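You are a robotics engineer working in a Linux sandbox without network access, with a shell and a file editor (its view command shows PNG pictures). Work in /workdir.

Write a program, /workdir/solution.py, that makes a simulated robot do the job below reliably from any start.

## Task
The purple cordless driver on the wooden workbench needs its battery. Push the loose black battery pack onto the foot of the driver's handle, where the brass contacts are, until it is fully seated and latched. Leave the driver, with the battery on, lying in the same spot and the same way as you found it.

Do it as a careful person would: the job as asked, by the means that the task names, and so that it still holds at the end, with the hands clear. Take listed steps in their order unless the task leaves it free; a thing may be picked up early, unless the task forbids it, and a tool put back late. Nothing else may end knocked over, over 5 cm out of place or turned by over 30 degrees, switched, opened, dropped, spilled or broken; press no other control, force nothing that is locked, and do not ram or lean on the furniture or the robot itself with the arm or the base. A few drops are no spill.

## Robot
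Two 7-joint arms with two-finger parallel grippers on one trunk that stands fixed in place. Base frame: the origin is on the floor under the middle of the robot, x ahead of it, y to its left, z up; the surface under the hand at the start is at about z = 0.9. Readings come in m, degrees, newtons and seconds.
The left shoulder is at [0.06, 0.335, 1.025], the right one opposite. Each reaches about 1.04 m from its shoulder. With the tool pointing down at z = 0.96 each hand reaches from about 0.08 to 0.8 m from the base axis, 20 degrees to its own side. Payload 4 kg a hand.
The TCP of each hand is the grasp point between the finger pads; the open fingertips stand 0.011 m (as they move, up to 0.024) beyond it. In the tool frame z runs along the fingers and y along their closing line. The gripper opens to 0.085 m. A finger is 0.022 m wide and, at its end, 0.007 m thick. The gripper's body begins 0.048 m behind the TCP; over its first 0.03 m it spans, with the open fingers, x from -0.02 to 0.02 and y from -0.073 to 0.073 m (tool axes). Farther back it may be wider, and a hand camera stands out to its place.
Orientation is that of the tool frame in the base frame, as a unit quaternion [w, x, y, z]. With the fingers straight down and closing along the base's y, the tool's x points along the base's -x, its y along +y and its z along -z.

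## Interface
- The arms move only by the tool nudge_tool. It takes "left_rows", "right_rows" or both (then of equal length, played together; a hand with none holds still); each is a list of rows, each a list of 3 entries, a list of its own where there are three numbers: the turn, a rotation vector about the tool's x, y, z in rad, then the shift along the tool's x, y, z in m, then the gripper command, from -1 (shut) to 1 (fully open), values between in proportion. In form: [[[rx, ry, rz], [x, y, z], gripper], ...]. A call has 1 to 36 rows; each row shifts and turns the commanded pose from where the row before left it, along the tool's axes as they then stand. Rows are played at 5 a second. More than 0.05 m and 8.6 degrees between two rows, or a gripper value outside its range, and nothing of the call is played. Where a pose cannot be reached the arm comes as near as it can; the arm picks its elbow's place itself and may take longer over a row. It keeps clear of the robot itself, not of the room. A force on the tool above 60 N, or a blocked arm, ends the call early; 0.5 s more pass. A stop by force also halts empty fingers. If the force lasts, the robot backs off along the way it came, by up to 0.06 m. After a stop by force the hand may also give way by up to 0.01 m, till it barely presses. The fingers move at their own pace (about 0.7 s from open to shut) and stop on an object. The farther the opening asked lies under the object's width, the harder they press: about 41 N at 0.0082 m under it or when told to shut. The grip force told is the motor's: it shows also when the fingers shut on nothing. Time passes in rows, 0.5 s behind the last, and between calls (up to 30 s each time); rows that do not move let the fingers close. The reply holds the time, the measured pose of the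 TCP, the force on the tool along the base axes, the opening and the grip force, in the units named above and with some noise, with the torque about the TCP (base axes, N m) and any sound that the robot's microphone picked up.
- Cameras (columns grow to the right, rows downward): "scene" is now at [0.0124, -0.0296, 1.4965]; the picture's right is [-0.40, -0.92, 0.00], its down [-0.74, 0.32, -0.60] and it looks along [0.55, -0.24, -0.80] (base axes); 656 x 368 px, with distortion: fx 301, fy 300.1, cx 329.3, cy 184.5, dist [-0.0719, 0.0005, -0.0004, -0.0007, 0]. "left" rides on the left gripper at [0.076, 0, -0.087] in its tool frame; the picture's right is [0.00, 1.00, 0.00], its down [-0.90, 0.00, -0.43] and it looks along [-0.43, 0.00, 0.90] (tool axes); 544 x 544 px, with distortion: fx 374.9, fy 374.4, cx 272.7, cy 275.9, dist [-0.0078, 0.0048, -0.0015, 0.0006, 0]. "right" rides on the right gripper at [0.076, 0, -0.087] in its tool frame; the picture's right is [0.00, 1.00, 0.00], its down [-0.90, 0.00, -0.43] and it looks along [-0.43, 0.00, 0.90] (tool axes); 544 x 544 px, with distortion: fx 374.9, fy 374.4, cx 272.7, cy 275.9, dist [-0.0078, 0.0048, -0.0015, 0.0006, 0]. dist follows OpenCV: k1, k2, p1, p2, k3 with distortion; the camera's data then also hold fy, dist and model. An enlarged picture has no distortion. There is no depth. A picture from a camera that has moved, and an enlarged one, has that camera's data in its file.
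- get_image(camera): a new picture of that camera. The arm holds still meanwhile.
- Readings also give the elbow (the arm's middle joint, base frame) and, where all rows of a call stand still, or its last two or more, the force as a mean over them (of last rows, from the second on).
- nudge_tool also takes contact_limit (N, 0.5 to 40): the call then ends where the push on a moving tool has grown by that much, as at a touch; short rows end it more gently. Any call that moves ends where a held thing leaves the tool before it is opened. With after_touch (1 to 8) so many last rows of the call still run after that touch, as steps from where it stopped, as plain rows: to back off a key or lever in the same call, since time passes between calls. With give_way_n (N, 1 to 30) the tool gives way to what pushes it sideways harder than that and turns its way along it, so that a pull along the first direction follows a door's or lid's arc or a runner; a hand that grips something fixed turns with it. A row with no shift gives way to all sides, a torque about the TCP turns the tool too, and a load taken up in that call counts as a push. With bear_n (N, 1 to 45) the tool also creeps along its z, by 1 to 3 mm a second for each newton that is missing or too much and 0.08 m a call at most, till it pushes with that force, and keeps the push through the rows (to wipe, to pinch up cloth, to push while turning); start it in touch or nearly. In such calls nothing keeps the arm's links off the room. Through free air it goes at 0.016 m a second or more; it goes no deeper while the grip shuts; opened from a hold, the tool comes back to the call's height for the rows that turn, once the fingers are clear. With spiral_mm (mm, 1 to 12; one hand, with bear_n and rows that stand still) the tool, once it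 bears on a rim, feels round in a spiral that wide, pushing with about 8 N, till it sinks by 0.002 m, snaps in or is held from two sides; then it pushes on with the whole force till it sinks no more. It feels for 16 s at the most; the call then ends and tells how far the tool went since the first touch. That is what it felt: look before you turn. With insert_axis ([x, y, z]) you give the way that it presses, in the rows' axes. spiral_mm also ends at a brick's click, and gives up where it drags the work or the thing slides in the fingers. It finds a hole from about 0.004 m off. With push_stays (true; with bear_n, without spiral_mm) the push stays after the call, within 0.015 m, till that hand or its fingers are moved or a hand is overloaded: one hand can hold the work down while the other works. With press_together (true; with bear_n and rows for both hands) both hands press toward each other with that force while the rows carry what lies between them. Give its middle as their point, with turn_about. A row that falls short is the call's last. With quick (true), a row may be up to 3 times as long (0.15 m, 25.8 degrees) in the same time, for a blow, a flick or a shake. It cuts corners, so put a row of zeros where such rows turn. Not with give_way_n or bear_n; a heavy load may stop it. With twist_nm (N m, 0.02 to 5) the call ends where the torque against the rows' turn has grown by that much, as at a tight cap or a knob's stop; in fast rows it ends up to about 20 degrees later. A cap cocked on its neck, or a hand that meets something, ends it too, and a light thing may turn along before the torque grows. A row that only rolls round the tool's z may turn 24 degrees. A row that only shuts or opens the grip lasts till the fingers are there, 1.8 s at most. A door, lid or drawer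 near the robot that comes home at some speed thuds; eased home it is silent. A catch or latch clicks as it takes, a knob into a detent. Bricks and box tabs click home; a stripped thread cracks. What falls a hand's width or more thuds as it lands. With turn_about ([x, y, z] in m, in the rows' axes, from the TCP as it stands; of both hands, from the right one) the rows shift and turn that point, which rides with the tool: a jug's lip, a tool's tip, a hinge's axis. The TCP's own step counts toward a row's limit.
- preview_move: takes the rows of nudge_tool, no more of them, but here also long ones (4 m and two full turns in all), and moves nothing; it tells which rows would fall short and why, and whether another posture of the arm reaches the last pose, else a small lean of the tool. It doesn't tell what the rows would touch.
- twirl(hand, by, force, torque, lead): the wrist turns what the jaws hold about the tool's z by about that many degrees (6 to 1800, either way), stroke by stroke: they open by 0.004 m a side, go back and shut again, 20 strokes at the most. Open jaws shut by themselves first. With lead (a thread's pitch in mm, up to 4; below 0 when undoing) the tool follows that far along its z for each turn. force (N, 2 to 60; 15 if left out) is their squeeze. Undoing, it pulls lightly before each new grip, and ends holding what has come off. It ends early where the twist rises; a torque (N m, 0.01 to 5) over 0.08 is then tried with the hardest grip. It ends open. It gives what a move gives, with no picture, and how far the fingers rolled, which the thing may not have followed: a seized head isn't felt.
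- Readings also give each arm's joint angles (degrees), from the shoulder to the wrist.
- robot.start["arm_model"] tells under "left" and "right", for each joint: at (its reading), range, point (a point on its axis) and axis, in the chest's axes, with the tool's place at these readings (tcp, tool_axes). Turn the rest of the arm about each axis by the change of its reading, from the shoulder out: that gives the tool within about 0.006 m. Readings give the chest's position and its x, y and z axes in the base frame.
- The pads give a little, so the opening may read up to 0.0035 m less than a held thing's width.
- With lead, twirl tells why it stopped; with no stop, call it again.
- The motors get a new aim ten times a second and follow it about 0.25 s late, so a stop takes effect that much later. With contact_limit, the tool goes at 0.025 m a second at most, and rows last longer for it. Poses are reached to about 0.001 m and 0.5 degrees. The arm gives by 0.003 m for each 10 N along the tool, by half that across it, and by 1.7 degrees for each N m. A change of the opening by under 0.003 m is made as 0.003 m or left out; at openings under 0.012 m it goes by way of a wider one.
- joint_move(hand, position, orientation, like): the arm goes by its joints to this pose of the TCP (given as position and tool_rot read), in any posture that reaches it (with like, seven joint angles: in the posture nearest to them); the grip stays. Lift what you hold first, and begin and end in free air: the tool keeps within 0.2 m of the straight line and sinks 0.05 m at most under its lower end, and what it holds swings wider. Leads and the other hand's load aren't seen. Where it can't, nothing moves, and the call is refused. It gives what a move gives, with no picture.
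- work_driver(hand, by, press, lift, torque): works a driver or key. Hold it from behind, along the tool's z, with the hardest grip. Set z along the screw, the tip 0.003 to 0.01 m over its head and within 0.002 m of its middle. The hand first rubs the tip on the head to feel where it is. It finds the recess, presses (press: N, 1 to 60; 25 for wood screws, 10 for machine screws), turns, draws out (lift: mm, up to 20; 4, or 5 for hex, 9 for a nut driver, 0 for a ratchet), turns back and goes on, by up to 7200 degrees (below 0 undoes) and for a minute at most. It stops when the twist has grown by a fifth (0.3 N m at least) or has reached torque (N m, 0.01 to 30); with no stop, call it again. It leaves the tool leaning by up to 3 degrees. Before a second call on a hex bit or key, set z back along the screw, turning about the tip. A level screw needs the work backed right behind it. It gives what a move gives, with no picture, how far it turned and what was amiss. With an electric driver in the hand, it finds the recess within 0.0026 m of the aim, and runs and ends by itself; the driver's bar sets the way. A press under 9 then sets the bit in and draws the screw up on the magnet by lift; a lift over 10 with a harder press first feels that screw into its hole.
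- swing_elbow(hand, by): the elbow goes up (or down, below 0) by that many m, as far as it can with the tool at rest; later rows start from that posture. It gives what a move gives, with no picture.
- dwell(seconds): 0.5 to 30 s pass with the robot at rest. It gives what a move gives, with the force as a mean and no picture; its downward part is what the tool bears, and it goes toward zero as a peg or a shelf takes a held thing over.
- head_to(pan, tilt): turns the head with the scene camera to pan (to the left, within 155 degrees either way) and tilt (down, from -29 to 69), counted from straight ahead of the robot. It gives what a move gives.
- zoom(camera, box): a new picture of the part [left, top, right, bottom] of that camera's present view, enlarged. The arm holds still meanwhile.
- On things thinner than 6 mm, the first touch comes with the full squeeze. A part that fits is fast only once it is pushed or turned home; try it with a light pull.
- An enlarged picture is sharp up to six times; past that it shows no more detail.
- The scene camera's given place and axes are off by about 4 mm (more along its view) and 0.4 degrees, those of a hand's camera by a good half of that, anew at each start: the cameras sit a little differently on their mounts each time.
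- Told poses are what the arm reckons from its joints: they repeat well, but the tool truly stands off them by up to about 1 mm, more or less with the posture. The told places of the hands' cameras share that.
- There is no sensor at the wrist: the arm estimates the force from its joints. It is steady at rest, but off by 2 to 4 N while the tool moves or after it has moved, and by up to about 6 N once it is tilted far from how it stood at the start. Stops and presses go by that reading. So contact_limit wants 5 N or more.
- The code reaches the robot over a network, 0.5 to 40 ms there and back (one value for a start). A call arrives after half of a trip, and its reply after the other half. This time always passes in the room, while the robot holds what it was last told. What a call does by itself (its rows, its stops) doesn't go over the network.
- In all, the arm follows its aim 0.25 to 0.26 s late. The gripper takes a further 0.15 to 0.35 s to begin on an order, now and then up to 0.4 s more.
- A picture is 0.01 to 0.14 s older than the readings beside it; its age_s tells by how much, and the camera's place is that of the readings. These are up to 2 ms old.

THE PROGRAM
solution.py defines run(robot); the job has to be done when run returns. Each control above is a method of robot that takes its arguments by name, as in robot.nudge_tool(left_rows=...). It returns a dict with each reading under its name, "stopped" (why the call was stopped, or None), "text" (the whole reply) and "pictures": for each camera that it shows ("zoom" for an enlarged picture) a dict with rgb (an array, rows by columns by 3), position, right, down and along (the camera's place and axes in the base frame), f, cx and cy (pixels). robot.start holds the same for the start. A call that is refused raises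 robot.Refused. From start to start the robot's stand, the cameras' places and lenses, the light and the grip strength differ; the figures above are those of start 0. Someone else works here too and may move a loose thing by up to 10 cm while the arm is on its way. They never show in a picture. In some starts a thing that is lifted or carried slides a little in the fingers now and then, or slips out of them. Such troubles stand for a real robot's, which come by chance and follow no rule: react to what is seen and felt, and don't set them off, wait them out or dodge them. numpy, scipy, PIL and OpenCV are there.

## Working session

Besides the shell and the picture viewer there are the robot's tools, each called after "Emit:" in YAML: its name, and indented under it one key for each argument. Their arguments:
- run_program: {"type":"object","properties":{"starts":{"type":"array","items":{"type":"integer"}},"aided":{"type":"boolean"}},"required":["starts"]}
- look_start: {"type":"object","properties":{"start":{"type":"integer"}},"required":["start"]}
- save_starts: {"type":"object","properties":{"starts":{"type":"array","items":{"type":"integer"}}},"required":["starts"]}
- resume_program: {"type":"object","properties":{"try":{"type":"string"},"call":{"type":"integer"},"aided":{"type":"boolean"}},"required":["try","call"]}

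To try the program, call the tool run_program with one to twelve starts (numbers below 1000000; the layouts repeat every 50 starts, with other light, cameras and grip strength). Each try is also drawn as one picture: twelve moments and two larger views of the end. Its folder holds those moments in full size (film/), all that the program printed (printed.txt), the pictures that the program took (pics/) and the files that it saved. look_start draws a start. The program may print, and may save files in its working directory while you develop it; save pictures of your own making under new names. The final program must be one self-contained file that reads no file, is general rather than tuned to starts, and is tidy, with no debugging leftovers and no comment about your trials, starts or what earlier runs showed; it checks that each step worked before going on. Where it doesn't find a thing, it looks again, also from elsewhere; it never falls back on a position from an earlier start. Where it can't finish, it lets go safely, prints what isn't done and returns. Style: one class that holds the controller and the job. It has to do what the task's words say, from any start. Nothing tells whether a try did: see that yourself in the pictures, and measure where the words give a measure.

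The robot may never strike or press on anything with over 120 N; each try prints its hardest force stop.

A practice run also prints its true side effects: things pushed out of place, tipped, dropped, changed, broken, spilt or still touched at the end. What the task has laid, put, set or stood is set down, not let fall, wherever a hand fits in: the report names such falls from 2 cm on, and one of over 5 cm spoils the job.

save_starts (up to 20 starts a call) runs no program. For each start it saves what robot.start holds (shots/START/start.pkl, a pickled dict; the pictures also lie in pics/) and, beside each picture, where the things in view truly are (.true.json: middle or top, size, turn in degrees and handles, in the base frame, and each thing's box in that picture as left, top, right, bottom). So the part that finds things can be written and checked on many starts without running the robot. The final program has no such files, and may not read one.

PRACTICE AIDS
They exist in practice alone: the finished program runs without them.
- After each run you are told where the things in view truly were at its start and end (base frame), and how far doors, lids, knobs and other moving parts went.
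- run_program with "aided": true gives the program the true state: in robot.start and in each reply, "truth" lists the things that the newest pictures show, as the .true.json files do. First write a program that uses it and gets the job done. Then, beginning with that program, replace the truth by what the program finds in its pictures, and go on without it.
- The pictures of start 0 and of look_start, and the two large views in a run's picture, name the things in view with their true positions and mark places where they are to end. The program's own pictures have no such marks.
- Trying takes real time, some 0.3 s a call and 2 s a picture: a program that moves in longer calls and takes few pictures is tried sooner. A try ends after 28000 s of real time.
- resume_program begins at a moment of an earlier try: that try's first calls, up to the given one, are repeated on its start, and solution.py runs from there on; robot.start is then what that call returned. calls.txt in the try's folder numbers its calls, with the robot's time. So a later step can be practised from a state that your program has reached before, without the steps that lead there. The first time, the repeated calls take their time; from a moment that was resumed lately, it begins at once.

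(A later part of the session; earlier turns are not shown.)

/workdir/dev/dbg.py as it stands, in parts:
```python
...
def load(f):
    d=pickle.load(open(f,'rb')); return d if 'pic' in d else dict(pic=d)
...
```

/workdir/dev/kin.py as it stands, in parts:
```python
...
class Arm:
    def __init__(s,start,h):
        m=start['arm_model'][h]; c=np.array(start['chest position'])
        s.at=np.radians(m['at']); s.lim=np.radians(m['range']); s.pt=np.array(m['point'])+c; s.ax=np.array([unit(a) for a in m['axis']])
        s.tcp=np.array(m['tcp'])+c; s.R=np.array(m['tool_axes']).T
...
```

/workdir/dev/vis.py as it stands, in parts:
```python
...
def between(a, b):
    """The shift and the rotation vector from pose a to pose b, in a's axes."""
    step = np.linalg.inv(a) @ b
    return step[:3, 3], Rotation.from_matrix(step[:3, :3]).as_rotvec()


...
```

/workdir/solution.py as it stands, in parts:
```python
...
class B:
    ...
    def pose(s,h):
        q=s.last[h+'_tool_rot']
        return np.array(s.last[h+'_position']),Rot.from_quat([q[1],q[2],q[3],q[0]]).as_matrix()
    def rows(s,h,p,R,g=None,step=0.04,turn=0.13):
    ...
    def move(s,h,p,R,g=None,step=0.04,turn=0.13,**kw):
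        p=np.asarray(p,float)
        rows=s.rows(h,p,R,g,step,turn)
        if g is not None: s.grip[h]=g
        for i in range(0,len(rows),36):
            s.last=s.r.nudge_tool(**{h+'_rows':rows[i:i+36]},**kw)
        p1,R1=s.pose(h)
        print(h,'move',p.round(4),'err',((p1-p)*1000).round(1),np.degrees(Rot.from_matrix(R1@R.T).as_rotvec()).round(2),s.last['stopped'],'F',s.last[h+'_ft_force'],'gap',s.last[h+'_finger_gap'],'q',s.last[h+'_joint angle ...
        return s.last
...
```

View /workdir/pics/a.png

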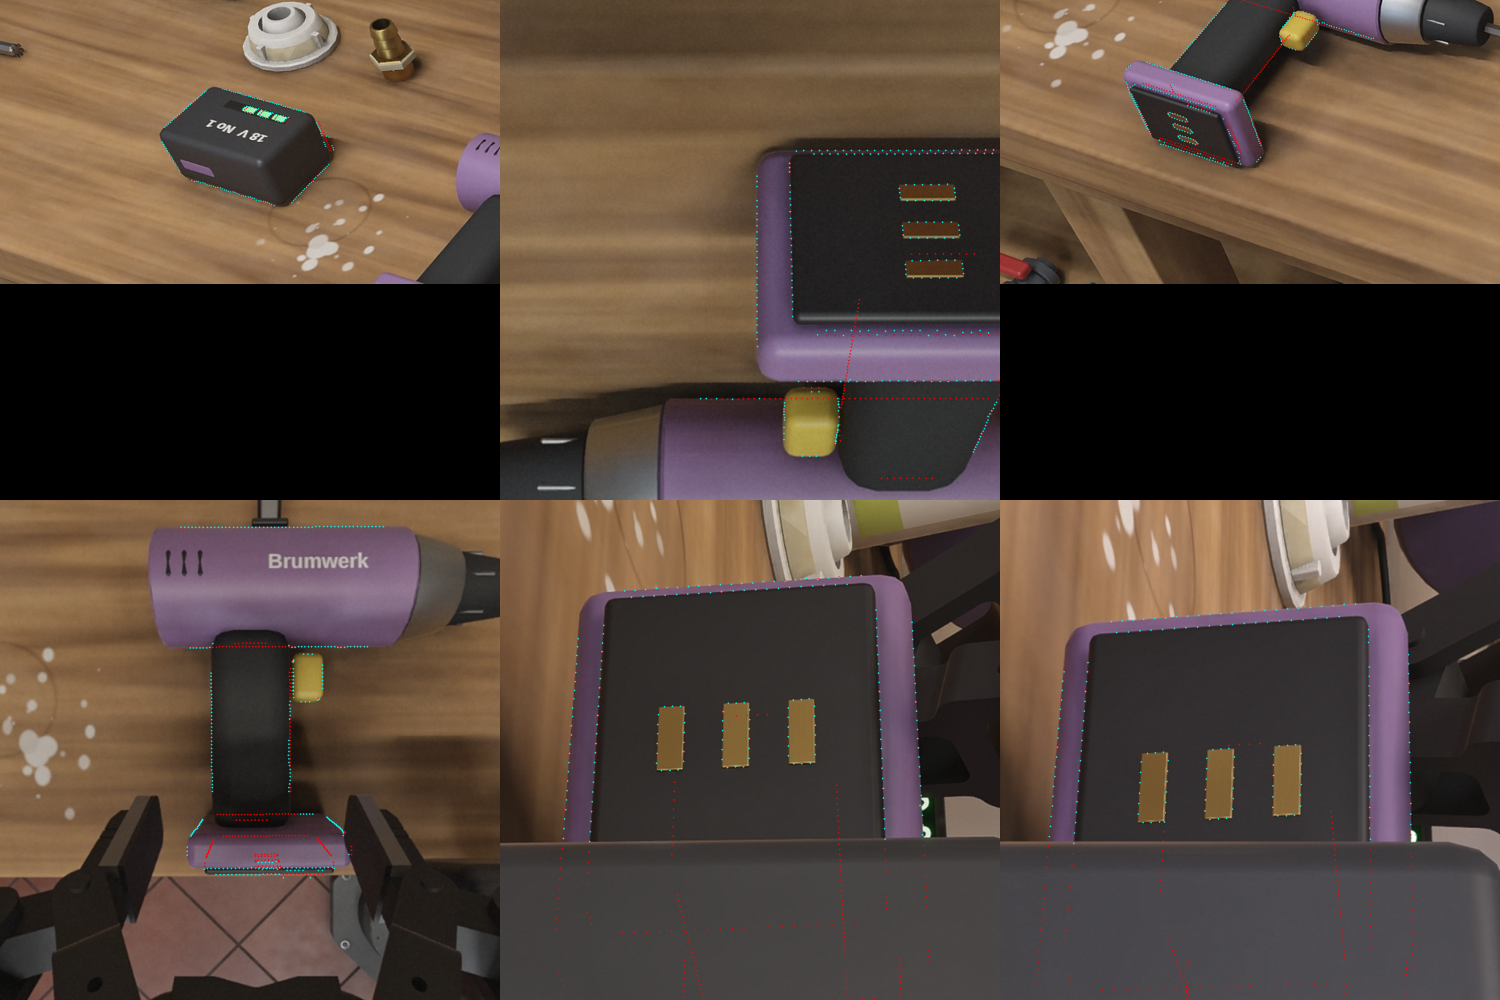

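```bash
cd /workdir; cat > dev/main.py <<'EOF'
"""Pushes the battery pack onto the foot of the cordless driver.

The right hand fetches the pack. The left hand takes the driver by its handle and raises the foot a little,
while the driver's head stays on the bench. The right camera measures both the pack and the foot, the hands
press them together until the latch snaps, and the driver is laid back where it was.
"""
import itertools

import cv2
import numpy as np
from scipy.ndimage import gaussian_filter1d, map_coordinates
from scipy.optimize import least_squares
from scipy.spatial.transform import Rotation

UP = np.array([0.0, 0.0, 1.0])
BENCH_Z = 0.9
FULL_GAP = 0.085
ARM_REACH = 0.722

# A part is a rounded box: (colour, centre, size, radius of its edges).
# The pack's axes: from its middle, x toward the release tabs, z out of the label.
PACK_SIZE = np.array([0.09, 0.06, 0.042])
LAMPS = [(-0.0148 + 0.0126 * k, -0.0143, 0.0219) for k in (-1, 0, 1)]
PACK = [("black", (0, 0, 0), PACK_SIZE, 0.0054)] + [("green", lamp, (0.0095, 0.0055, 0), 0) for lamp in LAMPS]

# The driver's axes: from the middle contact, x toward the chuck, z up the handle; y points down as it lies.
DRIVER_RADIUS = 0.028
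HANDLE_WIDTH = 0.04
HEAD_AXIS = np.array([0.0, 0.0, 0.142])
TRIGGER = (0.0212, 0, 0.0957)
FOOT = [("purple", (0, 0, 0.0123), (0.075, 0.056, 0.016), 0.005),
        ("plate", (0, 0, 0.0018), (0.06, 0.044, 0.003), 0.0015)]
FOOT += [("brass", (0, 0.01 * k, 0), (0.0121, 0.0041, 0), 0) for k in (-1, 0, 1)]
DRIVER = [FOOT[0],
          ("black", (-0.008, 0, 0.067), (HANDLE_WIDTH, 0.029, 0.1), 0.0104),
          ("yellow", TRIGGER, (0.0154, 0.0147, 0.0233), 0.004),
          ("purple", (0.007, 0, HEAD_AXIS[2]), (0.17, 0.056, 0.056), DRIVER_RADIUS)]


class Trouble(Exception):
    """A step did not work."""


def unit(vector):
    return np.asarray(vector, float) / np.linalg.norm(vector)


def pose_of(point, z, x):
    """The pose at a point with the given z axis, and with its x axis as near to x as can be."""
    z = unit(z)
    x = unit(np.asarray(x, float) - z * np.dot(x, z))
    pose = np.eye(4)
    pose[:3] = np.column_stack([x, np.cross(z, x), z, point])
    return pose


def shift(vector):
    pose = np.eye(4)
    pose[:3, 3] = vector
    return pose


def turn(rotvec, about=(0.0, 0.0, 0.0)):
    pose = np.eye(4)
    pose[:3, :3] = Rotation.from_rotvec(rotvec).as_matrix()
    pose[:3, 3] = about - pose[:3, :3] @ about
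    return pose


def inverse(pose):
    return np.linalg.inv(pose)


def place(pose, points):
    return np.asarray(points) @ pose[:3, :3].T + pose[:3, 3]


def between(a, b):
    """The shift and the rotation vector from pose a to pose b, in a's axes."""
    step = inverse(a) @ b
    return step[:3, 3], Rotation.from_matrix(step[:3, :3]).as_rotvec()


def close_to(a, b, distance, degrees):
    offset, rotvec = between(a, b)
    return np.linalg.norm(offset) < distance and np.linalg.norm(rotvec) < np.radians(degrees)


def lattice(xs, ys, zs):
    return np.array(list(itertools.product(xs, ys, zs)), float)


SEATED = pose_of((0, 0, -PACK_SIZE[2] / 2), (0, 0, -1), (-1, 0, 0))


def project(picture, points):
    """The pixels of base-frame points in an enlarged picture."""
    rays = np.asarray(points) - picture["position"]
    scale = picture["f"] / np.maximum(rays @ picture["along"], 1e-3)
    return np.stack([scale * (rays @ picture["right"]) + picture["cx"],
                     scale * (rays @ picture["down"]) + picture["cy"]], axis=-1)


def on_plane(picture, pixel, point, normal):
    """Where a pixel's line of sight meets a plane."""
    ray = (picture["along"] * picture["f"] + picture["right"] * (pixel[0] - picture["cx"])
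           + picture["down"] * (pixel[1] - picture["cy"]))
    return picture["position"] + ray * np.dot(point - picture["position"], normal) / np.dot(ray, normal)


def channels(picture):
    return cv2.GaussianBlur(picture["rgb"].astype(np.float32), (0, 0), 0.8).transpose(2, 0, 1)


def colour_masks(picture):
    r, g, b = channels(picture)
    level = np.maximum(np.maximum(r, g), b) + 12
    black = (r < 0.68 * np.percentile(r, 75)) & (np.abs(r - b) < 0.3 * level)
    purple = np.minimum(b - g, (r + b) / 2 - g) > 0.08 * level
    return {"purple": purple, "not purple": ~purple, "black": black, "not black": ~black,
            "yellow": (2 * g - r - b > 0.25 * level) & (r > 0.85 * g),
            "green": (g - np.maximum(r, b) > 0.08 * level) & (g > 140)}


def contrast_maps(picture):
    """For each colour, a map that is higher on it than on what lies round it."""
    r, g, b = channels(picture)
    return {"purple": b - g + 0.1 * r, "green": g - 0.5 * (r + b), "brass": r - b,
            "yellow": g - b, "black": 0.4 * b - r, "plate": g - 2 * b}


def blobs(mask):
    """The middles of a mask's largest patches."""
    count, _, stats, middles = cv2.connectedComponentsWithStats(mask.astype(np.uint8))
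    order = sorted(range(1, count), key=lambda k: -stats[k, cv2.CC_STAT_AREA])
    return [middles[k] for k in order[:25] if stats[k, cv2.CC_STAT_AREA] >= 3]


def likeness(picture, masks, poses, marks):
    """For each pose, how well the picture shows the marks: (colour, points in the thing's axes)."""
    height, width = picture["rgb"].shape[:2]
    score = np.ones(len(poses))
    for colour, points in marks:
        seen = np.einsum("nij,kj->nki", poses[:, :3, :3], np.asarray(points)) + poses[:, None, :3, 3]
        u, v = np.rint(project(picture, seen)).astype(int).transpose(2, 0, 1)
        inside = (u >= 0) & (u < width) & (v >= 0) & (v < height)
        hits = masks[colour][np.clip(v, 0, height - 1), np.clip(u, 0, width - 1)]
        score *= np.where(inside, hits, 0.5).mean(axis=1)
    return score


def search(picture, lying, colour, anchors, marks):
    """Tries a lying thing at every turn round each patch of its telling colour. Returns the likeliest pose."""
    masks = colour_masks(picture)
    turned = np.array([turn(UP * angle) @ lying for angle in np.radians(np.arange(0, 360, 4))])
    best, best_score = None, 0.25
    for pixel, anchor in itertools.product(blobs(masks[colour]), anchors):
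        spot = on_plane(picture, pixel, place(lying, anchor), UP)
        poses = turned.copy()
        poses[:, :3, 3] = spot - turned[:, :3, :3] @ anchor
        scores = likeness(picture, masks, poses, marks)
        if scores.max() > best_score:
            tied = np.flatnonzero(scores > scores.max() - 0.02)
            facing = poses[tied, :3, 0]
            best, best_score = poses[tied[np.argmax(facing @ facing.mean(axis=0))]], scores.max()
    return best


def outline(parts, eye):
    """Points on the parts' outlines as seen from eye, the outward and the running direction there, and the colour."""
    rows = []
    for colour, centre, size, radius in parts:
        core = np.maximum(np.asarray(size) / 2 - radius, 0.0)
        for axis, side_i, side_j in itertools.product(np.flatnonzero(core > 1e-4), (-1, 1), (-1, 1)):
            along, across_i, across_j = np.roll(np.eye(3), -axis, axis=0) * [[1], [side_i], [side_j]]
            edge = centre + core * (across_i + across_j)
            sight = np.array([across_i, across_j]) @ (eye - edge)
            slant = np.arccos(min(1.0, radius / np.linalg.norm(sight)))
            for angle in np.arctan2(sight[1], sight[0]) + np.array([-slant, slant]):
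                if np.cos(angle) > 0 and np.sin(angle) > 0:
                    outward = np.cos(angle) * across_i + np.sin(angle) * across_j
                    stations = np.linspace(-0.8, 0.8, max(4, int(core[axis] / 0.001))) * core[axis]
                    rows += [(edge + radius * outward + t * along, outward, along, colour) for t in stations]
    return [np.array(column) for column in zip(*rows)]


def find_edges(picture, maps, pose, parts, reach):
    """Looks across the expected outline, reach (m) to each side, for where the parts' colours end."""
    eye = place(inverse(pose), picture["position"])
    points, outward, along, colours = outline(parts, eye)
    pixels = project(picture, place(pose, points))
    tangents = project(picture, place(pose, points + 1e-4 * along)) - pixels
    tangents /= np.linalg.norm(tangents, axis=1, keepdims=True) + 1e-12
    normals = tangents[:, ::-1] * [1, -1]
    outside = project(picture, place(pose, points + 1e-4 * outward)) - pixels
    normals *= np.sign(np.sum(normals * outside, axis=1, keepdims=True))
    scale = picture["f"] / np.linalg.norm(eye - points.mean(axis=0))
    half = int(max(3, reach * scale)) + 3
    offsets = np.arange(-half, half + 1)
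    grid = (pixels[:, None, None] + offsets[:, None, None] * normals[:, None, None]
            + np.arange(-2, 3)[:, None] * tangents[:, None, None])
    drop = np.zeros((len(points), len(offsets)))
    for colour in set(colours):
        mine = colours == colour
        profile = map_coordinates(maps[colour], [grid[mine, ..., 1], grid[mine, ..., 0]], order=1, mode="nearest")
        drop[mine] = -gaussian_filter1d(profile.mean(axis=2), 1.0, axis=1, order=1)
    best = 2 + np.argmax(drop[:, 2:-2], axis=1)
    before, peak, after = (drop[np.arange(len(points)), best + k] for k in (-1, 0, 1))
    found = offsets[best] + 0.5 * (after - before) / np.maximum(2 * peak - before - after, 1e-6)
    height, width = picture["rgb"].shape[:2]
    in_view = ((pixels > 3) & (pixels < [width - 4, height - 4])).all(axis=1)
    good = in_view & (peak > 1.2) & (peak >= before) & (peak >= after)
    return points[good], (pixels + found[:, None] * normals)[good], normals[good], scale, in_view.sum()


def fit_outline(picture, pose, parts, doubt, reaches, start=None):
    """Refines a pose that may be off by doubt (m along its axes, then degrees about them).

    Returns the pose and the share of the outline in view that the picture bears out."""
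    maps = contrast_maps(picture)
    doubt = np.concatenate([doubt[:3], np.radians(doubt[3:])])
    state = np.zeros(6) if start is None else np.concatenate(between(pose, start)) / doubt

    def posed(values):
        return pose @ shift(values[:3] * doubt[:3]) @ turn(values[3:] * doubt[3:])

    def misses(values):
        return np.sum((project(picture, place(posed(values), points)) - pixels) * normals, axis=1)

    def costs(values):
        miss = misses(values) / max(0.6, 0.12 * reach * scale)
        return np.concatenate([np.sign(miss) * np.sqrt(np.log1p(miss * miss)), values])

    for reach in reaches:
        points, pixels, normals, scale, in_view = find_edges(picture, maps, posed(state), parts, reach)
        if len(points) < 20:
            return pose, 0.0
        state = least_squares(costs, state, max_nfev=25).x
    return posed(state), np.sum(np.abs(misses(state)) < max(1.5, 0.0004 * scale)) / in_view


def find_pack(picture):
    """The pose of the pack where it lies label up on the bench, or None."""
    lying = shift(UP * (BENCH_Z + PACK_SIZE[2] / 2))
    marks = [("green", LAMPS),
             ("black", lattice((-0.037, 0.012, 0.025, 0.037), (-0.022, -0.003, 0.022), [0.021])),
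             ("not black", np.vstack([lattice((-0.08, 0.08), (-0.02, 0, 0.02), [0]),
                                      lattice((-0.03, 0, 0.03), (-0.065, 0.065), [0])]))]
    pose = search(picture, lying, "green", LAMPS, marks)
    if pose is None:
        return None
    pose, share = fit_outline(picture, pose, PACK, (0.005, 0.005, 0.001, 0.05, 0.05, 5), (0.006, 0.003, 0.0015, 0.001))
    return pose if share > 0.4 else None


def find_driver(picture):
    """The pose of the driver where it lies on its side on the bench, or None."""
    lying = pose_of(UP * (BENCH_Z + DRIVER_RADIUS), (0, 1, 0), (1, 0, 0))
    marks = [("purple", lattice((-0.04, -0.02, 0, 0.02, 0.04, 0.055), [-0.01], (0.13, 0.152))),
             ("purple", lattice((-0.025, -0.012, 0, 0.012, 0.025), [-0.026], [0.012])),
             ("black", lattice((-0.018, 0), [-0.012], (0.06, 0.08, 0.1))),
             ("not purple", lattice((-0.09, 0.1), [0], (0.03, 0.08, 0.142)))]
    pose = search(picture, lying, "yellow", [TRIGGER], marks)
    if pose is None:
        return None
    pose, share = fit_outline(picture, pose, DRIVER, (0.005, 0.001, 0.005, 0.05, 5, 0.05), (0.008, 0.004, 0.002, 0.001))
    return pose if share > 0.4 else None


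def find_held_pack(picture, expected):
    """The pose of the pack between the fingers, where it may have slid or swung from the expected one, or None."""
    rows, columns = np.nonzero(colour_masks(picture)["green"])
    if len(rows) < 200:
        return None
    fits = []
    for swing in np.radians((0, -12, 12, -24, 24)):
        guess = expected @ turn((0, swing, 0))
        lamp = place(guess, LAMPS[1])
        guess = shift(on_plane(picture, (np.median(columns), np.median(rows)), lamp, guess[:3, 2]) - lamp) @ guess
        fits.append(fit_outline(picture, guess, PACK, (0.005, 0.003, 0.005, 1.5, 10, 1.5),
                                (0.004, 0.003, 0.0015, 0.0008, 0.0005)))
        if fits[-1][1] > 0.6:
            break
    pose, share = max(fits, key=lambda fit: fit[1])
    return pose if share > 0.35 else None


def find_foot(picture, expected):
    """The pose of the held driver, measured on the sole of its foot, or None."""
    for offset in lattice((0, -0.007, 0.007), (0, -0.007, 0.007), [0]):
        pose, share = fit_outline(picture, expected, FOOT, (0.005, 0.005, 0.005, 3, 0.7, 1),
                                  (0.005, 0.003, 0.0015, 0.0008, 0.0005), start=expected @ shift(offset))
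        if share > 0.6:
            return pose
    return None


class BatteryJob:
    RAISE = np.radians(14)
    PARKED = {"left": (pose_of((0.42, 0.38, 1.15), -UP, (0, -1, 0)), [0, 10, 0, 80, 0, 90, 90]),
              "right": (pose_of((0.42, -0.4, 1.15), -UP, (0.3, 1, 0)), [0, 10, 0, 80, 0, 90, 70])}

    def __init__(self, robot):
        self.robot = robot
        self.reply = robot.start
        self.aim = {hand: self.tool(hand) for hand in self.PARKED}
        self.grip = {hand: 1.0 for hand in self.PARKED}
        self.lenses = dict(robot.start["pictures"])
        self.mounts = {hand: inverse(self.tool(hand)) @ pose_of(lens["position"], lens["along"], lens["right"])
                       for hand, lens in self.lenses.items() if hand in self.PARKED}

    # Moving

    def tool(self, hand):
        w, x, y, z = self.reply[hand + "_tool_rot"]
        return shift(self.reply[hand + "_position"]) @ turn(Rotation.from_quat([x, y, z, w]).as_rotvec())

    def force(self, hand):
        return np.array(self.reply[hand + "_ft_force"])

    def gap(self, hand):
        return self.reply[hand + "_finger_gap"]

    def stretch(self, hand, pose):
        """How far the wrist is from the shoulder with the tool at this pose."""
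        model = self.robot.start["arm_model"][hand]
        shoulder = np.add(model["point"][1], self.robot.start["chest position"])
        wrist = place(pose, (0, 0, -np.linalg.norm(np.subtract(model["tcp"], model["point"][5]))))
        return np.linalg.norm(wrist - shoulder)

    def play(self, goals, step, **options):
        """Takes the hands' aims straight to their goals, step (m) a row. Returns whether all rows were played."""
        ways = {hand: between(self.aim[hand], goal) for hand, goal in goals.items()}
        count = max(max(np.linalg.norm(offset) / step, np.linalg.norm(rotvec) / min(0.14, 5 * step), 1)
                    for offset, rotvec in ways.values())
        count = int(np.ceil(count))
        for first in range(0, count, 36):
            rows = {hand + "_rows": [[(rotvec / count).tolist(),
                                      (turn(-rotvec * k / count)[:3, :3] @ offset / count).tolist(), self.grip[hand]]
                                     for k in range(first, min(first + 36, count))]
                    for hand, (offset, rotvec) in ways.items()}
            self.reply = self.robot.nudge_tool(**rows, **options)
            if self.reply["stopped"]:
                self.aim.update({hand: self.tool(hand) for hand in goals})
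                return False
        self.aim.update(goals)
        return True

    def move(self, hand, goal, step=0.03, **options):
        if not self.play({hand: goal}, step, **options) or not close_to(self.tool(hand), goal, 0.015, 5):
            self.aim[hand] = self.tool(hand)
            raise Trouble(f"the {hand} hand did not get where it should ({self.reply['stopped']})")

    def settle(self, hand, goal):
        """Corrects the aim until the measured pose is the goal."""
        for _ in range(6):
            self.wait()
            if close_to(self.tool(hand), goal, 0.0005, 0.35):
                return
            self.play({hand: self.aim[hand] @ inverse(self.tool(hand)) @ goal}, 0.005)

    def wait(self):
        self.reply = self.robot.dwell(seconds=0.5)

    def set_gap(self, hand, gap):
        self.grip[hand] = 2 * gap / FULL_GAP - 1
        self.reply = self.robot.nudge_tool(**{hand + "_rows": [[[0, 0, 0], [0, 0, 0], self.grip[hand]]]})

    def park(self, hand):
        pose, posture = self.PARKED[hand]
        x, y, z, w = Rotation.from_matrix(pose[:3, :3]).as_quat().tolist()
        try:
            self.reply = self.robot.joint_move(hand=hand, position=pose[:3, 3].tolist(),
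                                               orientation=[w, x, y, z], like=posture)
            self.aim[hand] = self.tool(hand)
        except self.robot.Refused:
            self.move(hand, pose)

    # Looking

    def look(self, camera, point=None, radius=None):
        """An enlarged picture of what lies within radius of a point, or of the camera's whole view."""
        lens = dict(self.lenses[camera])
        if camera in self.mounts:
            self.wait()
            lens.update(zip(("right", "down", "along", "position"), (self.tool(camera) @ self.mounts[camera])[:3].T))
        size = np.array(lens["rgb"].shape[1::-1], float)
        middle, half = size / 2, size / 2
        if point is not None:
            wanted = lens["f"] * radius / np.dot(point - lens["position"], lens["along"])
            half = half * np.clip(wanted / half[1], 1 / 6, 1)
            middle = np.clip(project(lens, point), half, size - half)
        box = np.rint([*(middle - half), *(middle + half)]).astype(int).tolist()
        return self.robot.zoom(camera=camera, box=box)["pictures"]["zoom"]

    def survey(self, finder, name):
        """Searches the bench with the head camera."""
        for x, y, radius in ((0.7, 0, 0.25), (0.6, -0.25, 0.2), (0.85, 0.2, 0.2), (0.45, -0.45, 0.2), (0.9, -0.15, 0.2)):
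            spot = np.array([x, y, BENCH_Z])
            sight = spot - self.lenses["scene"]["position"]
            self.reply = self.robot.head_to(pan=float(np.degrees(np.arctan2(sight[1], sight[0]))),
                                            tilt=float(np.degrees(np.arcsin(-unit(sight)[2]))))
            self.wait()
            self.lenses["scene"] = self.robot.get_image(camera="scene")["pictures"]["scene"]
            pose = finder(self.look("scene", spot, radius))
            if pose is not None:
                return pose
        raise Trouble(f"the {name} is not to be seen")

    def approach(self, hand, finder, pose, grasp_for, stand_off):
        """Brings the open hand round a thing, following it with the hand's camera. Returns its pose and the grasp."""
        self.move(hand, shift(0.02 * UP) @ grasp_for(pose) @ shift((0, 0, -0.13)))
        for _ in range(6):
            seen = finder(self.look(hand))
            if seen is None:
                self.move(hand, shift(0.04 * UP) @ grasp_for(pose) @ shift((0, 0, -0.2)))
                seen = finder(self.look(hand))
            if seen is None:
                break
            pose, grasp = seen, grasp_for(seen)
            ready = grasp @ shift((0, 0, -stand_off))
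            if close_to(self.tool(hand), ready, 0.008, 4):
                self.move(hand, ready, 0.01)
                self.move(hand, grasp, 0.005, contact_limit=14)
                return pose, grasp
            self.move(hand, ready, 0.02, contact_limit=20)
        raise Trouble(f"the {hand} camera lost sight of what the hand was to take")

    # The job

    def pack_grasp(self, pack):
        """A grip across the pack's width, leaning as far as the arm's reach asks for."""
        for lean in np.radians(np.arange(45, 66, 2)):
            grasp = pack @ pose_of((-0.012, 0, 0.008), (np.sin(lean), 0, -np.cos(lean)), UP)
            if self.stretch("right", shift(0.07 * UP) @ grasp) < ARM_REACH:
                break
        return grasp

    def raised(self, driver):
        """The driver rolled about its head, so that a hand fits round its foot."""
        return driver @ turn((-self.RAISE, 0, 0), HEAD_AXIS)

    def driver_grasp(self, driver):
        """A grip on the handle, between the foot and the trigger."""
        for lean in np.radians(np.arange(17, 28, 2)):
            grip = pose_of((-0.008, -0.003, 0.057), (0, np.cos(lean), np.sin(lean)), (0, 0, 1))
            if self.stretch("left", self.raised(driver) @ grip) < ARM_REACH - 0.01:
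                break
        return driver @ grip

    def held_pack(self):
        """Measures anew where the pack is in the right hand."""
        picture = self.look("right")
        pack = find_held_pack(picture, self.tool("right") @ self.pack_in_hand)
        if pack is None or abs(self.gap("right") - PACK_SIZE[1]) > 0.007:
            raise Trouble("the pack is not in the hand")
        self.pack_in_hand = inverse(self.tool("right")) @ pack

    def carry(self, pack, step=0.025, **options):
        self.move("right", pack @ inverse(self.pack_in_hand), step, **options)

    def fetch_pack(self, pack, driver):
        pack, _ = self.approach("right", find_pack, pack, self.pack_grasp, 0.07)
        self.set_gap("right", 0)
        self.pack_in_hand = inverse(self.tool("right")) @ pack
        self.held_pack()
        self.carry(shift(0.072 * UP) @ pack, 0.02)
        waiting = place(driver, (0.16, 0, 0.05))
        waiting[2] = pack[2, 3] + 0.072
        self.carry(pose_of(waiting, UP, -driver[:3, 0]))
        self.held_pack()

    def take_driver(self, driver):
        self.set_gap("left", 0.07)
        self.found_at, self.grasp = self.approach("left", find_driver, driver, self.driver_grasp, 0.07)
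        self.set_gap("left", 0)
        if abs(self.gap("left") - HANDLE_WIDTH) > 0.005:
            raise Trouble("the driver's handle is not in the hand")
        self.driver_in_hand = inverse(self.tool("left")) @ self.found_at
        goal = self.raised(self.found_at) @ inverse(self.driver_in_hand)
        while self.stretch("left", goal) > ARM_REACH:
            goal = shift(-0.003 * self.found_at[:3, 2]) @ goal
        self.move("left", goal, 0.008)
        self.settle("left", goal)

    def measure_foot(self):
        """Holds the pack beside the foot, where the right camera sees both, and returns the driver's pose."""
        driver = self.tool("left") @ self.driver_in_hand
        eye = place(inverse(self.pack_in_hand), self.mounts["right"][:3, 3])
        hidden = eye[0] + (PACK_SIZE[0] / 2 - eye[0]) * (eye[2] + PACK_SIZE[2] / 2 + 0.015) / (eye[2] - PACK_SIZE[2] / 2)
        self.carry(driver @ shift((hidden + 0.035, 0, -0.015)) @ SEATED)
        self.held_pack()
        driver = find_foot(self.look("right", driver[:3, 3], 0.05), driver)
        if driver is None:
            raise Trouble("the foot is not to be seen")
        return driver

    def press(self, driver):
        """Presses the pack and the foot together until the latch snaps."""
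        axis = driver[:3, 2]
        rest = dict(self.aim)
        unloaded = self.force("right")
        snapped = False
        for depth in np.arange(0.004, 0.06, 0.0025):
            goals = {"right": shift(depth * axis) @ rest["right"],
                     "left": shift(-0.4 * (depth - 0.003) * axis) @ rest["left"]}
            if not self.play(goals, 0.005):
                break
            push = np.dot(unloaded - self.force("right"), axis)
            snapped = "snap" in self.reply["text"]
            if snapped or push > 46:
                break
        self.play({"right": shift(0.003 * axis) @ rest["right"], "left": rest["left"]}, 0.006)
        return snapped

    def mate(self):
        driver = self.measure_foot()
        self.carry(driver @ shift((0, 0, -0.015)) @ SEATED, 0.02)
        self.held_pack()
        poised = driver @ shift((0, 0, -0.003)) @ SEATED
        self.carry(poised, 0.006)
        self.settle("right", poised @ inverse(self.pack_in_hand))
        if not self.press(driver):
            raise Trouble("the pack did not latch")

    def lay_down(self):
        self.set_gap("right", 0.074)
        self.move("right", self.aim["right"] @ shift((0, 0, -0.09)), 0.015)
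        self.move("left", shift(0.001 * UP) @ self.grasp, 0.006)
        self.set_gap("left", 0.065)
        self.move("left", self.grasp @ shift((0, 0, -0.14)), 0.02)

    def run(self):
        self.park("left")
        self.park("right")
        driver = self.survey(find_driver, "driver")
        pack = self.survey(find_pack, "pack")
        self.fetch_pack(pack, driver)
        self.take_driver(driver)
        self.mate()
        self.lay_down()


def run(robot):
    BatteryJob(robot).run()
EOF
cat > dev/wrap.py <<'EOF'


import pickle as _pickle, traceback as _tb, time as _time
_log = open("log.txt", "w")
def LOG(*a):
    print(*a, file=_log, flush=True)
np.set_printoptions(precision=4, suppress=True, linewidth=200)
class _Spy:
    def __init__(s, robot):
        s._r = robot; s.start = robot.start; s.Refused = robot.Refused; s.n = 0; s.last = robot.start
    def __getattr__(s, name):
        def call(**kw):
            s.n += 1
            o = getattr(s._r, name)(**kw)
            if name == "zoom":
                _pickle.dump(dict(pic=o["pictures"]["zoom"], truth=o.get("truth"), cam=kw["camera"],
                                  last={k: v for k, v in s.last.items() if k not in ("pictures", "truth")}), open("z%03d.pkl" % s.n, "wb"))
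                LOG("  #%d zoom" % s.n, kw["camera"], [(t["name"][:3], t["centre"], t["yaw"], t["tilt"]) for t in o.get("truth", []) if t["name"] in ("battery pack", "cordless driver")])
            elif name in ("nudge_tool", "joint_move"):
                hs = [h for h in ("left", "right") if h + "_rows" in kw or kw.get("hand") == h]
                ex = [l for l in o["text"].split("\n") if not l.startswith(("time_s", "left", "right", "chest", "head"))]
                LOG("#%d %.1f" % (s.n, o["time_s"]), *["%s %s g%.1f F%s q%s" % (h[0], o[h + "_position"], 1000 * o[h + "_finger_gap"], np.round(o[h + "_ft_force"]).astype(int).tolist(), np.round(o[h + "_joint angles"]).astype(int).tolist() if len(hs) == 1 else "") for h in hs], o["stopped"] or "", ex or "")
            if "left_position" in o: s.last = o
            return o
        return call
def _trace(name):
    f = globals()[name]
    def g(*a, **k):
        r = f(*a, **k)
        if name == "fit_outline":
            d = between(a[1], r[0]); LOG("      fit %.2f" % r[1], (d[0] * 1000).round(1), np.degrees(d[1]).round(1))
        else:
            LOG("    " + name, None if r is None else (r[:3, 3], round(float(np.degrees(np.arctan2(r[1, 0], r[0, 0]))), 1)))
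        return r
    globals()[name] = g
for _n in ("fit_outline", "find_pack", "find_driver", "find_held_pack", "find_foot"):
    _trace(_n)
_press = BatteryJob.press
def _p(self, *a, **k):
    f0 = self.force("right"); play = self.play; axis = a[0][:3, 2]; hist = []
    def pl(*b, **c):
        r = play(*b, **c); hist.append((round(float(np.dot(f0 - self.force("right"), axis)), 1), "snap" in self.reply["text"])); return r
    self.play = pl
    try: r = _press(self, *a, **k)
    finally: del self.play
    i = [j for j, h in enumerate(hist) if h[1]]
    msg = "PRESS %s force %s" % (r, [h[0] for h in hist[max(0, i[0] - 1):i[0] + 1]] if i else max(h[0] for h in hist))
    print(msg); LOG(msg); return r
BatteryJob.press = _p
_run = run
def run(robot):
    try:
        _run(_Spy(robot))
    except Exception:
        LOG(_tb.format_exc()); print(_tb.format_exc().strip().split("\n")[-1])
EOF
cat dev/main.py dev/wrap.py > solution.py
cat > dev/t_scene.py <<'EOF'
import sys,pickle,json,time,numpy as np,cv2
sys.path.insert(0,'dev')
import main as m
np.set_printoptions(precision=1,suppress=True)
def undist(p):
    K=np.array([[p['f'],0,p['cx']],[0,p['fy'],p['cy']],[0,0,1]]); k=2; K2=np.array([[p['f']*k,0,p['cx']*k],[0,p['f']*k,p['cy']*k],[0,0,1]])
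    h,w=p['rgb'].shape[:2]; a,b=cv2.initUndistortRectifyMap(K,p['dist'],None,K2,(w*k,h*k),cv2.CV_32FC1)
    return dict(p,rgb=cv2.remap(p['rgb'],a,b,cv2.INTER_CUBIC),f=p['f']*k,cx=p['cx']*k,cy=p['cy']*k)
for s in range(30):
    d=pickle.load(open(f'shots/{s}/start.pkl','rb')); D=[t for t in json.load(open(f'shots/{s}/pics/000_scene.true.json'))['things'] if t['name']=='cordless driver'][0]['centre']
    C=np.array(D)+[-0.0184,0.1025,0]; B=np.array(D)+[0.221,0.1855,-0.007]; out=[]
    for cam in ('scene','right','left'):
        p=undist(d['pictures'][cam]) if cam=='scene' else d['pictures'][cam]
        for f,t,y in ((m.find_driver,C,-135),(m.find_pack,B,45)):
            r=f(p); out.append('-' if r is None else '%.0f/%.0f'%(np.linalg.norm(r[:3,3]-t)*1000,np.degrees(np.arctan2(r[1,0],r[0,0]))-y))
    print(s,*out,end=' | ' if s%3<2 else '\n')
EOF
time python3 dev/t_scene.py
```

```text
0 12/0 14/0 - 12/1 - 6/0 | 1 10/0 12/0 7/-0 7/-0 - - | 2 14/-1 14/2 5/-0 - 4/-0 7/0
3 5/-0 9/0 4/-0 5/0 - 6/-0 | 4 4/-0 5/1 - - - 10/1 | 5 5/1 7/0 4/-0 - - -
6 3/-0 4/1 6/-0 - - - | 7 11/0 6/-1 9/-0 - - - | 8 4/-2 6/-2 2/0 4/1 - 5/-1
9 - 9/1 8/-1 - - 5/-1 | 10 11/1 6/-1 6/-0 5/0 - 3/0 | 11 - 17/1 4/0 - - -
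12 8/-0 9/-0 - - - - | 13 8/0 8/-0 - - - 4/1 | 14 3/1 6/-0 - - - -
15 12/0 16/1 - 8/-0 - - | 16 6/-0 8/0 8/0 4/-0 - 6/-0 | 17 - 3/-1 - - - -
18 13/0 19/1 - - - 8/0 | 19 4/-0 6/-0 6/-0 4/0 - - | 20 8/-1 12/0 - - - 4/-1
21 9/0 11/1 4/0 5/-1 - - | 22 9/-0 9/1 6/0 10/-0 - - | 23 12/0 16/1 - - - 12/-1
24 5/-0 5/-1 4/-0 - - - | 25 11/-0 12/-1 9/0 - - 5/-0 | 26 3/1 - - - - -
27 9/-1 - - - - - | 28 8/-0 8/-1 - - - 4/0 | 29 7/-0 8/0 - 3/1 - -
real	0m13.110s
user	0m12.338s
sys	0m0.957s
```

Emit:
run_program:
  starts: [1,2]
  aided: true

```text
start 1: the program ran to its end; ended at 95 s after 75 calls; force stops 0; side effects: none; picture: runs/012_start1/film.png
truly, at the start (base frame, m): cordless driver middle [0.663, -0.08, 0.928], turned -135.0 degrees; weathered deck board middle [0.41, -0.368, 0.911], turned -137.0 degrees; paint brush middle [0.53, -0.403, 0.908], turned 49.0 degrees; driver trigger middle [0.697, -0.059, 0.928], slid to -0.0 (shut 0.0, open 0.007)
truly, at the end (base frame, m): cordless driver middle [0.663, -0.081, 0.929], turned -135.0 degrees; battery pack middle [0.628, 0.037, 0.93], turned 45.0 degrees; driver trigger middle [0.696, -0.06, 0.929], slid to -0.0 (shut 0.0, open 0.007); scaled hose barb middle [0.955, -0.007, 0.922], turned 45.0 degrees; scaled return nozzle middle [1.025, 0.063, 0.914], turned 45.0 degrees; weathered deck board middle [0.41, -0.368, 0.911], turned -137.0 degrees; ultrasonic bath power button middle [0.988, -0.174, 0.926], slid to -0.0 (shut 0.0, open 0.002); paint brush middle [0.53, -0.403, 0.908], turned 49.0 degrees; ultrasonic bath timer knob middle [1.027, -0.127, 0.932], turned to 0.0 degrees (shut 0.0, open 270.0); heat gun switch middle [0.795, -0.387, 0.981], turned to -0.0 degrees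 (shut 0.0, open 56.0)
truly, parts that move: driver trigger slides from 0 (shut) to 7 (open) mm: -0 at the start, -0 to -0 on the way, -0 at the end; print key slides from 0 (shut) to 4 (open) mm: -0 at the start, -0 to -0 on the way, -0 at the end; word dial turns from 0 (shut) to 140 (open) degrees: 0 at the start, 0 to 0 on the way, 0 at the end; heat gun switch turns from 0 (shut) to 56 (open) degrees: -0 at the start, -0 to -0 on the way, -0 at the end; vice jaw slides from 0 (shut) to 80 (open) mm: -0 at the start, -0 to -0 on the way, -0 at the end; direction switch turns from 0 (shut) to 56 (open) degrees: 0 at the start, 0 to 0.1 on the way, 0.1 at the end; ultrasonic bath timer knob turns from 0 (shut) to 270 (open) degrees: 0 at the start, 0 to 0 on the way, 0 at the end; ultrasonic bath power button slides from 0 (shut) to 2 (open) mm: -0 at the start, -0 to -0 on the way, -0 at the end
PRESS True force [25.9, 29.2]

start 2: the program ran to its end; ended at 30 s after 21 calls; force stops 0; side effects: battery is still touched; picture: runs/012_start2/film.png
truly, at the start (base frame, m): cordless driver middle [0.663, -0.15, 0.928], turned -135.0 degrees; weathered deck board middle [0.41, -0.438, 0.911], turned -137.0 degrees; paint brush middle [0.53, -0.474, 0.908], turned 49.0 degrees; driver trigger middle [0.697, -0.13, 0.928], slid to -0.0 (shut 0.0, open 0.007); direction switch middle [0.771, -0.178, 0.934], turned to 0.0 degrees (shut 0.0, open 56.0)
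truly, at the end (base frame, m): cordless driver middle [0.663, -0.15, 0.928], turned -135.0 degrees; battery pack middle [0.884, 0.035, 0.921], turned 45.0 degrees; scaled hose barb middle [0.955, -0.078, 0.922], turned 45.0 degrees; scaled return nozzle middle [1.025, -0.007, 0.914], turned 45.0 degrees; driver trigger middle [0.697, -0.13, 0.928], slid to -0.0 (shut 0.0, open 0.007); descaler bottle middle [1.135, 0.017, 0.994], turned -125.0 degrees; lid middle [1.135, 0.017, 1.081], turned -125.0 degrees; ultrasonic bath middle [1.119, -0.242, 0.99], turned -135.0 degrees; brass tube middle [1.126, 0.316, 0.906], turned -140.0 degrees; steel stay rod middle [1.168, 0.274, 0.905], turned -131.0 degrees; bath lid middle [1.119, -0.242, 1.096], turned -135.0 degrees; heat gun cord middle [0.913, -0.397, 0.91]
truly, parts that move: driver trigger slides from 0 (shut) to 7 (open) mm: -0 at the start, -0 to -0 on the way, -0 at the end; direction switch turns from 0 (shut) to 56 (open) degrees: 0 at the start, 0 to 0 on the way, 0 at the end; word dial turns from 0 (shut) to 140 (open) degrees: 0 at the start, 0 to 0 on the way, 0 at the end; print key slides from 0 (shut) to 4 (open) mm: -0 at the start, -0 to -0 on the way, -0 at the end; heat gun switch turns from 0 (shut) to 56 (open) degrees: -0 at the start, -0 to -0 on the way, -0 at the end; ultrasonic bath timer knob turns from 0 (shut) to 270 (open) degrees: 0 at the start, 0 to 0 on the way, 0 at the end; ultrasonic bath power button slides from 0 (shut) to 2 (open) mm: -0 at the start, -0 to -0 on the way, -0 at the end
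<run_path>.Trouble: the pack is not in the hand
```

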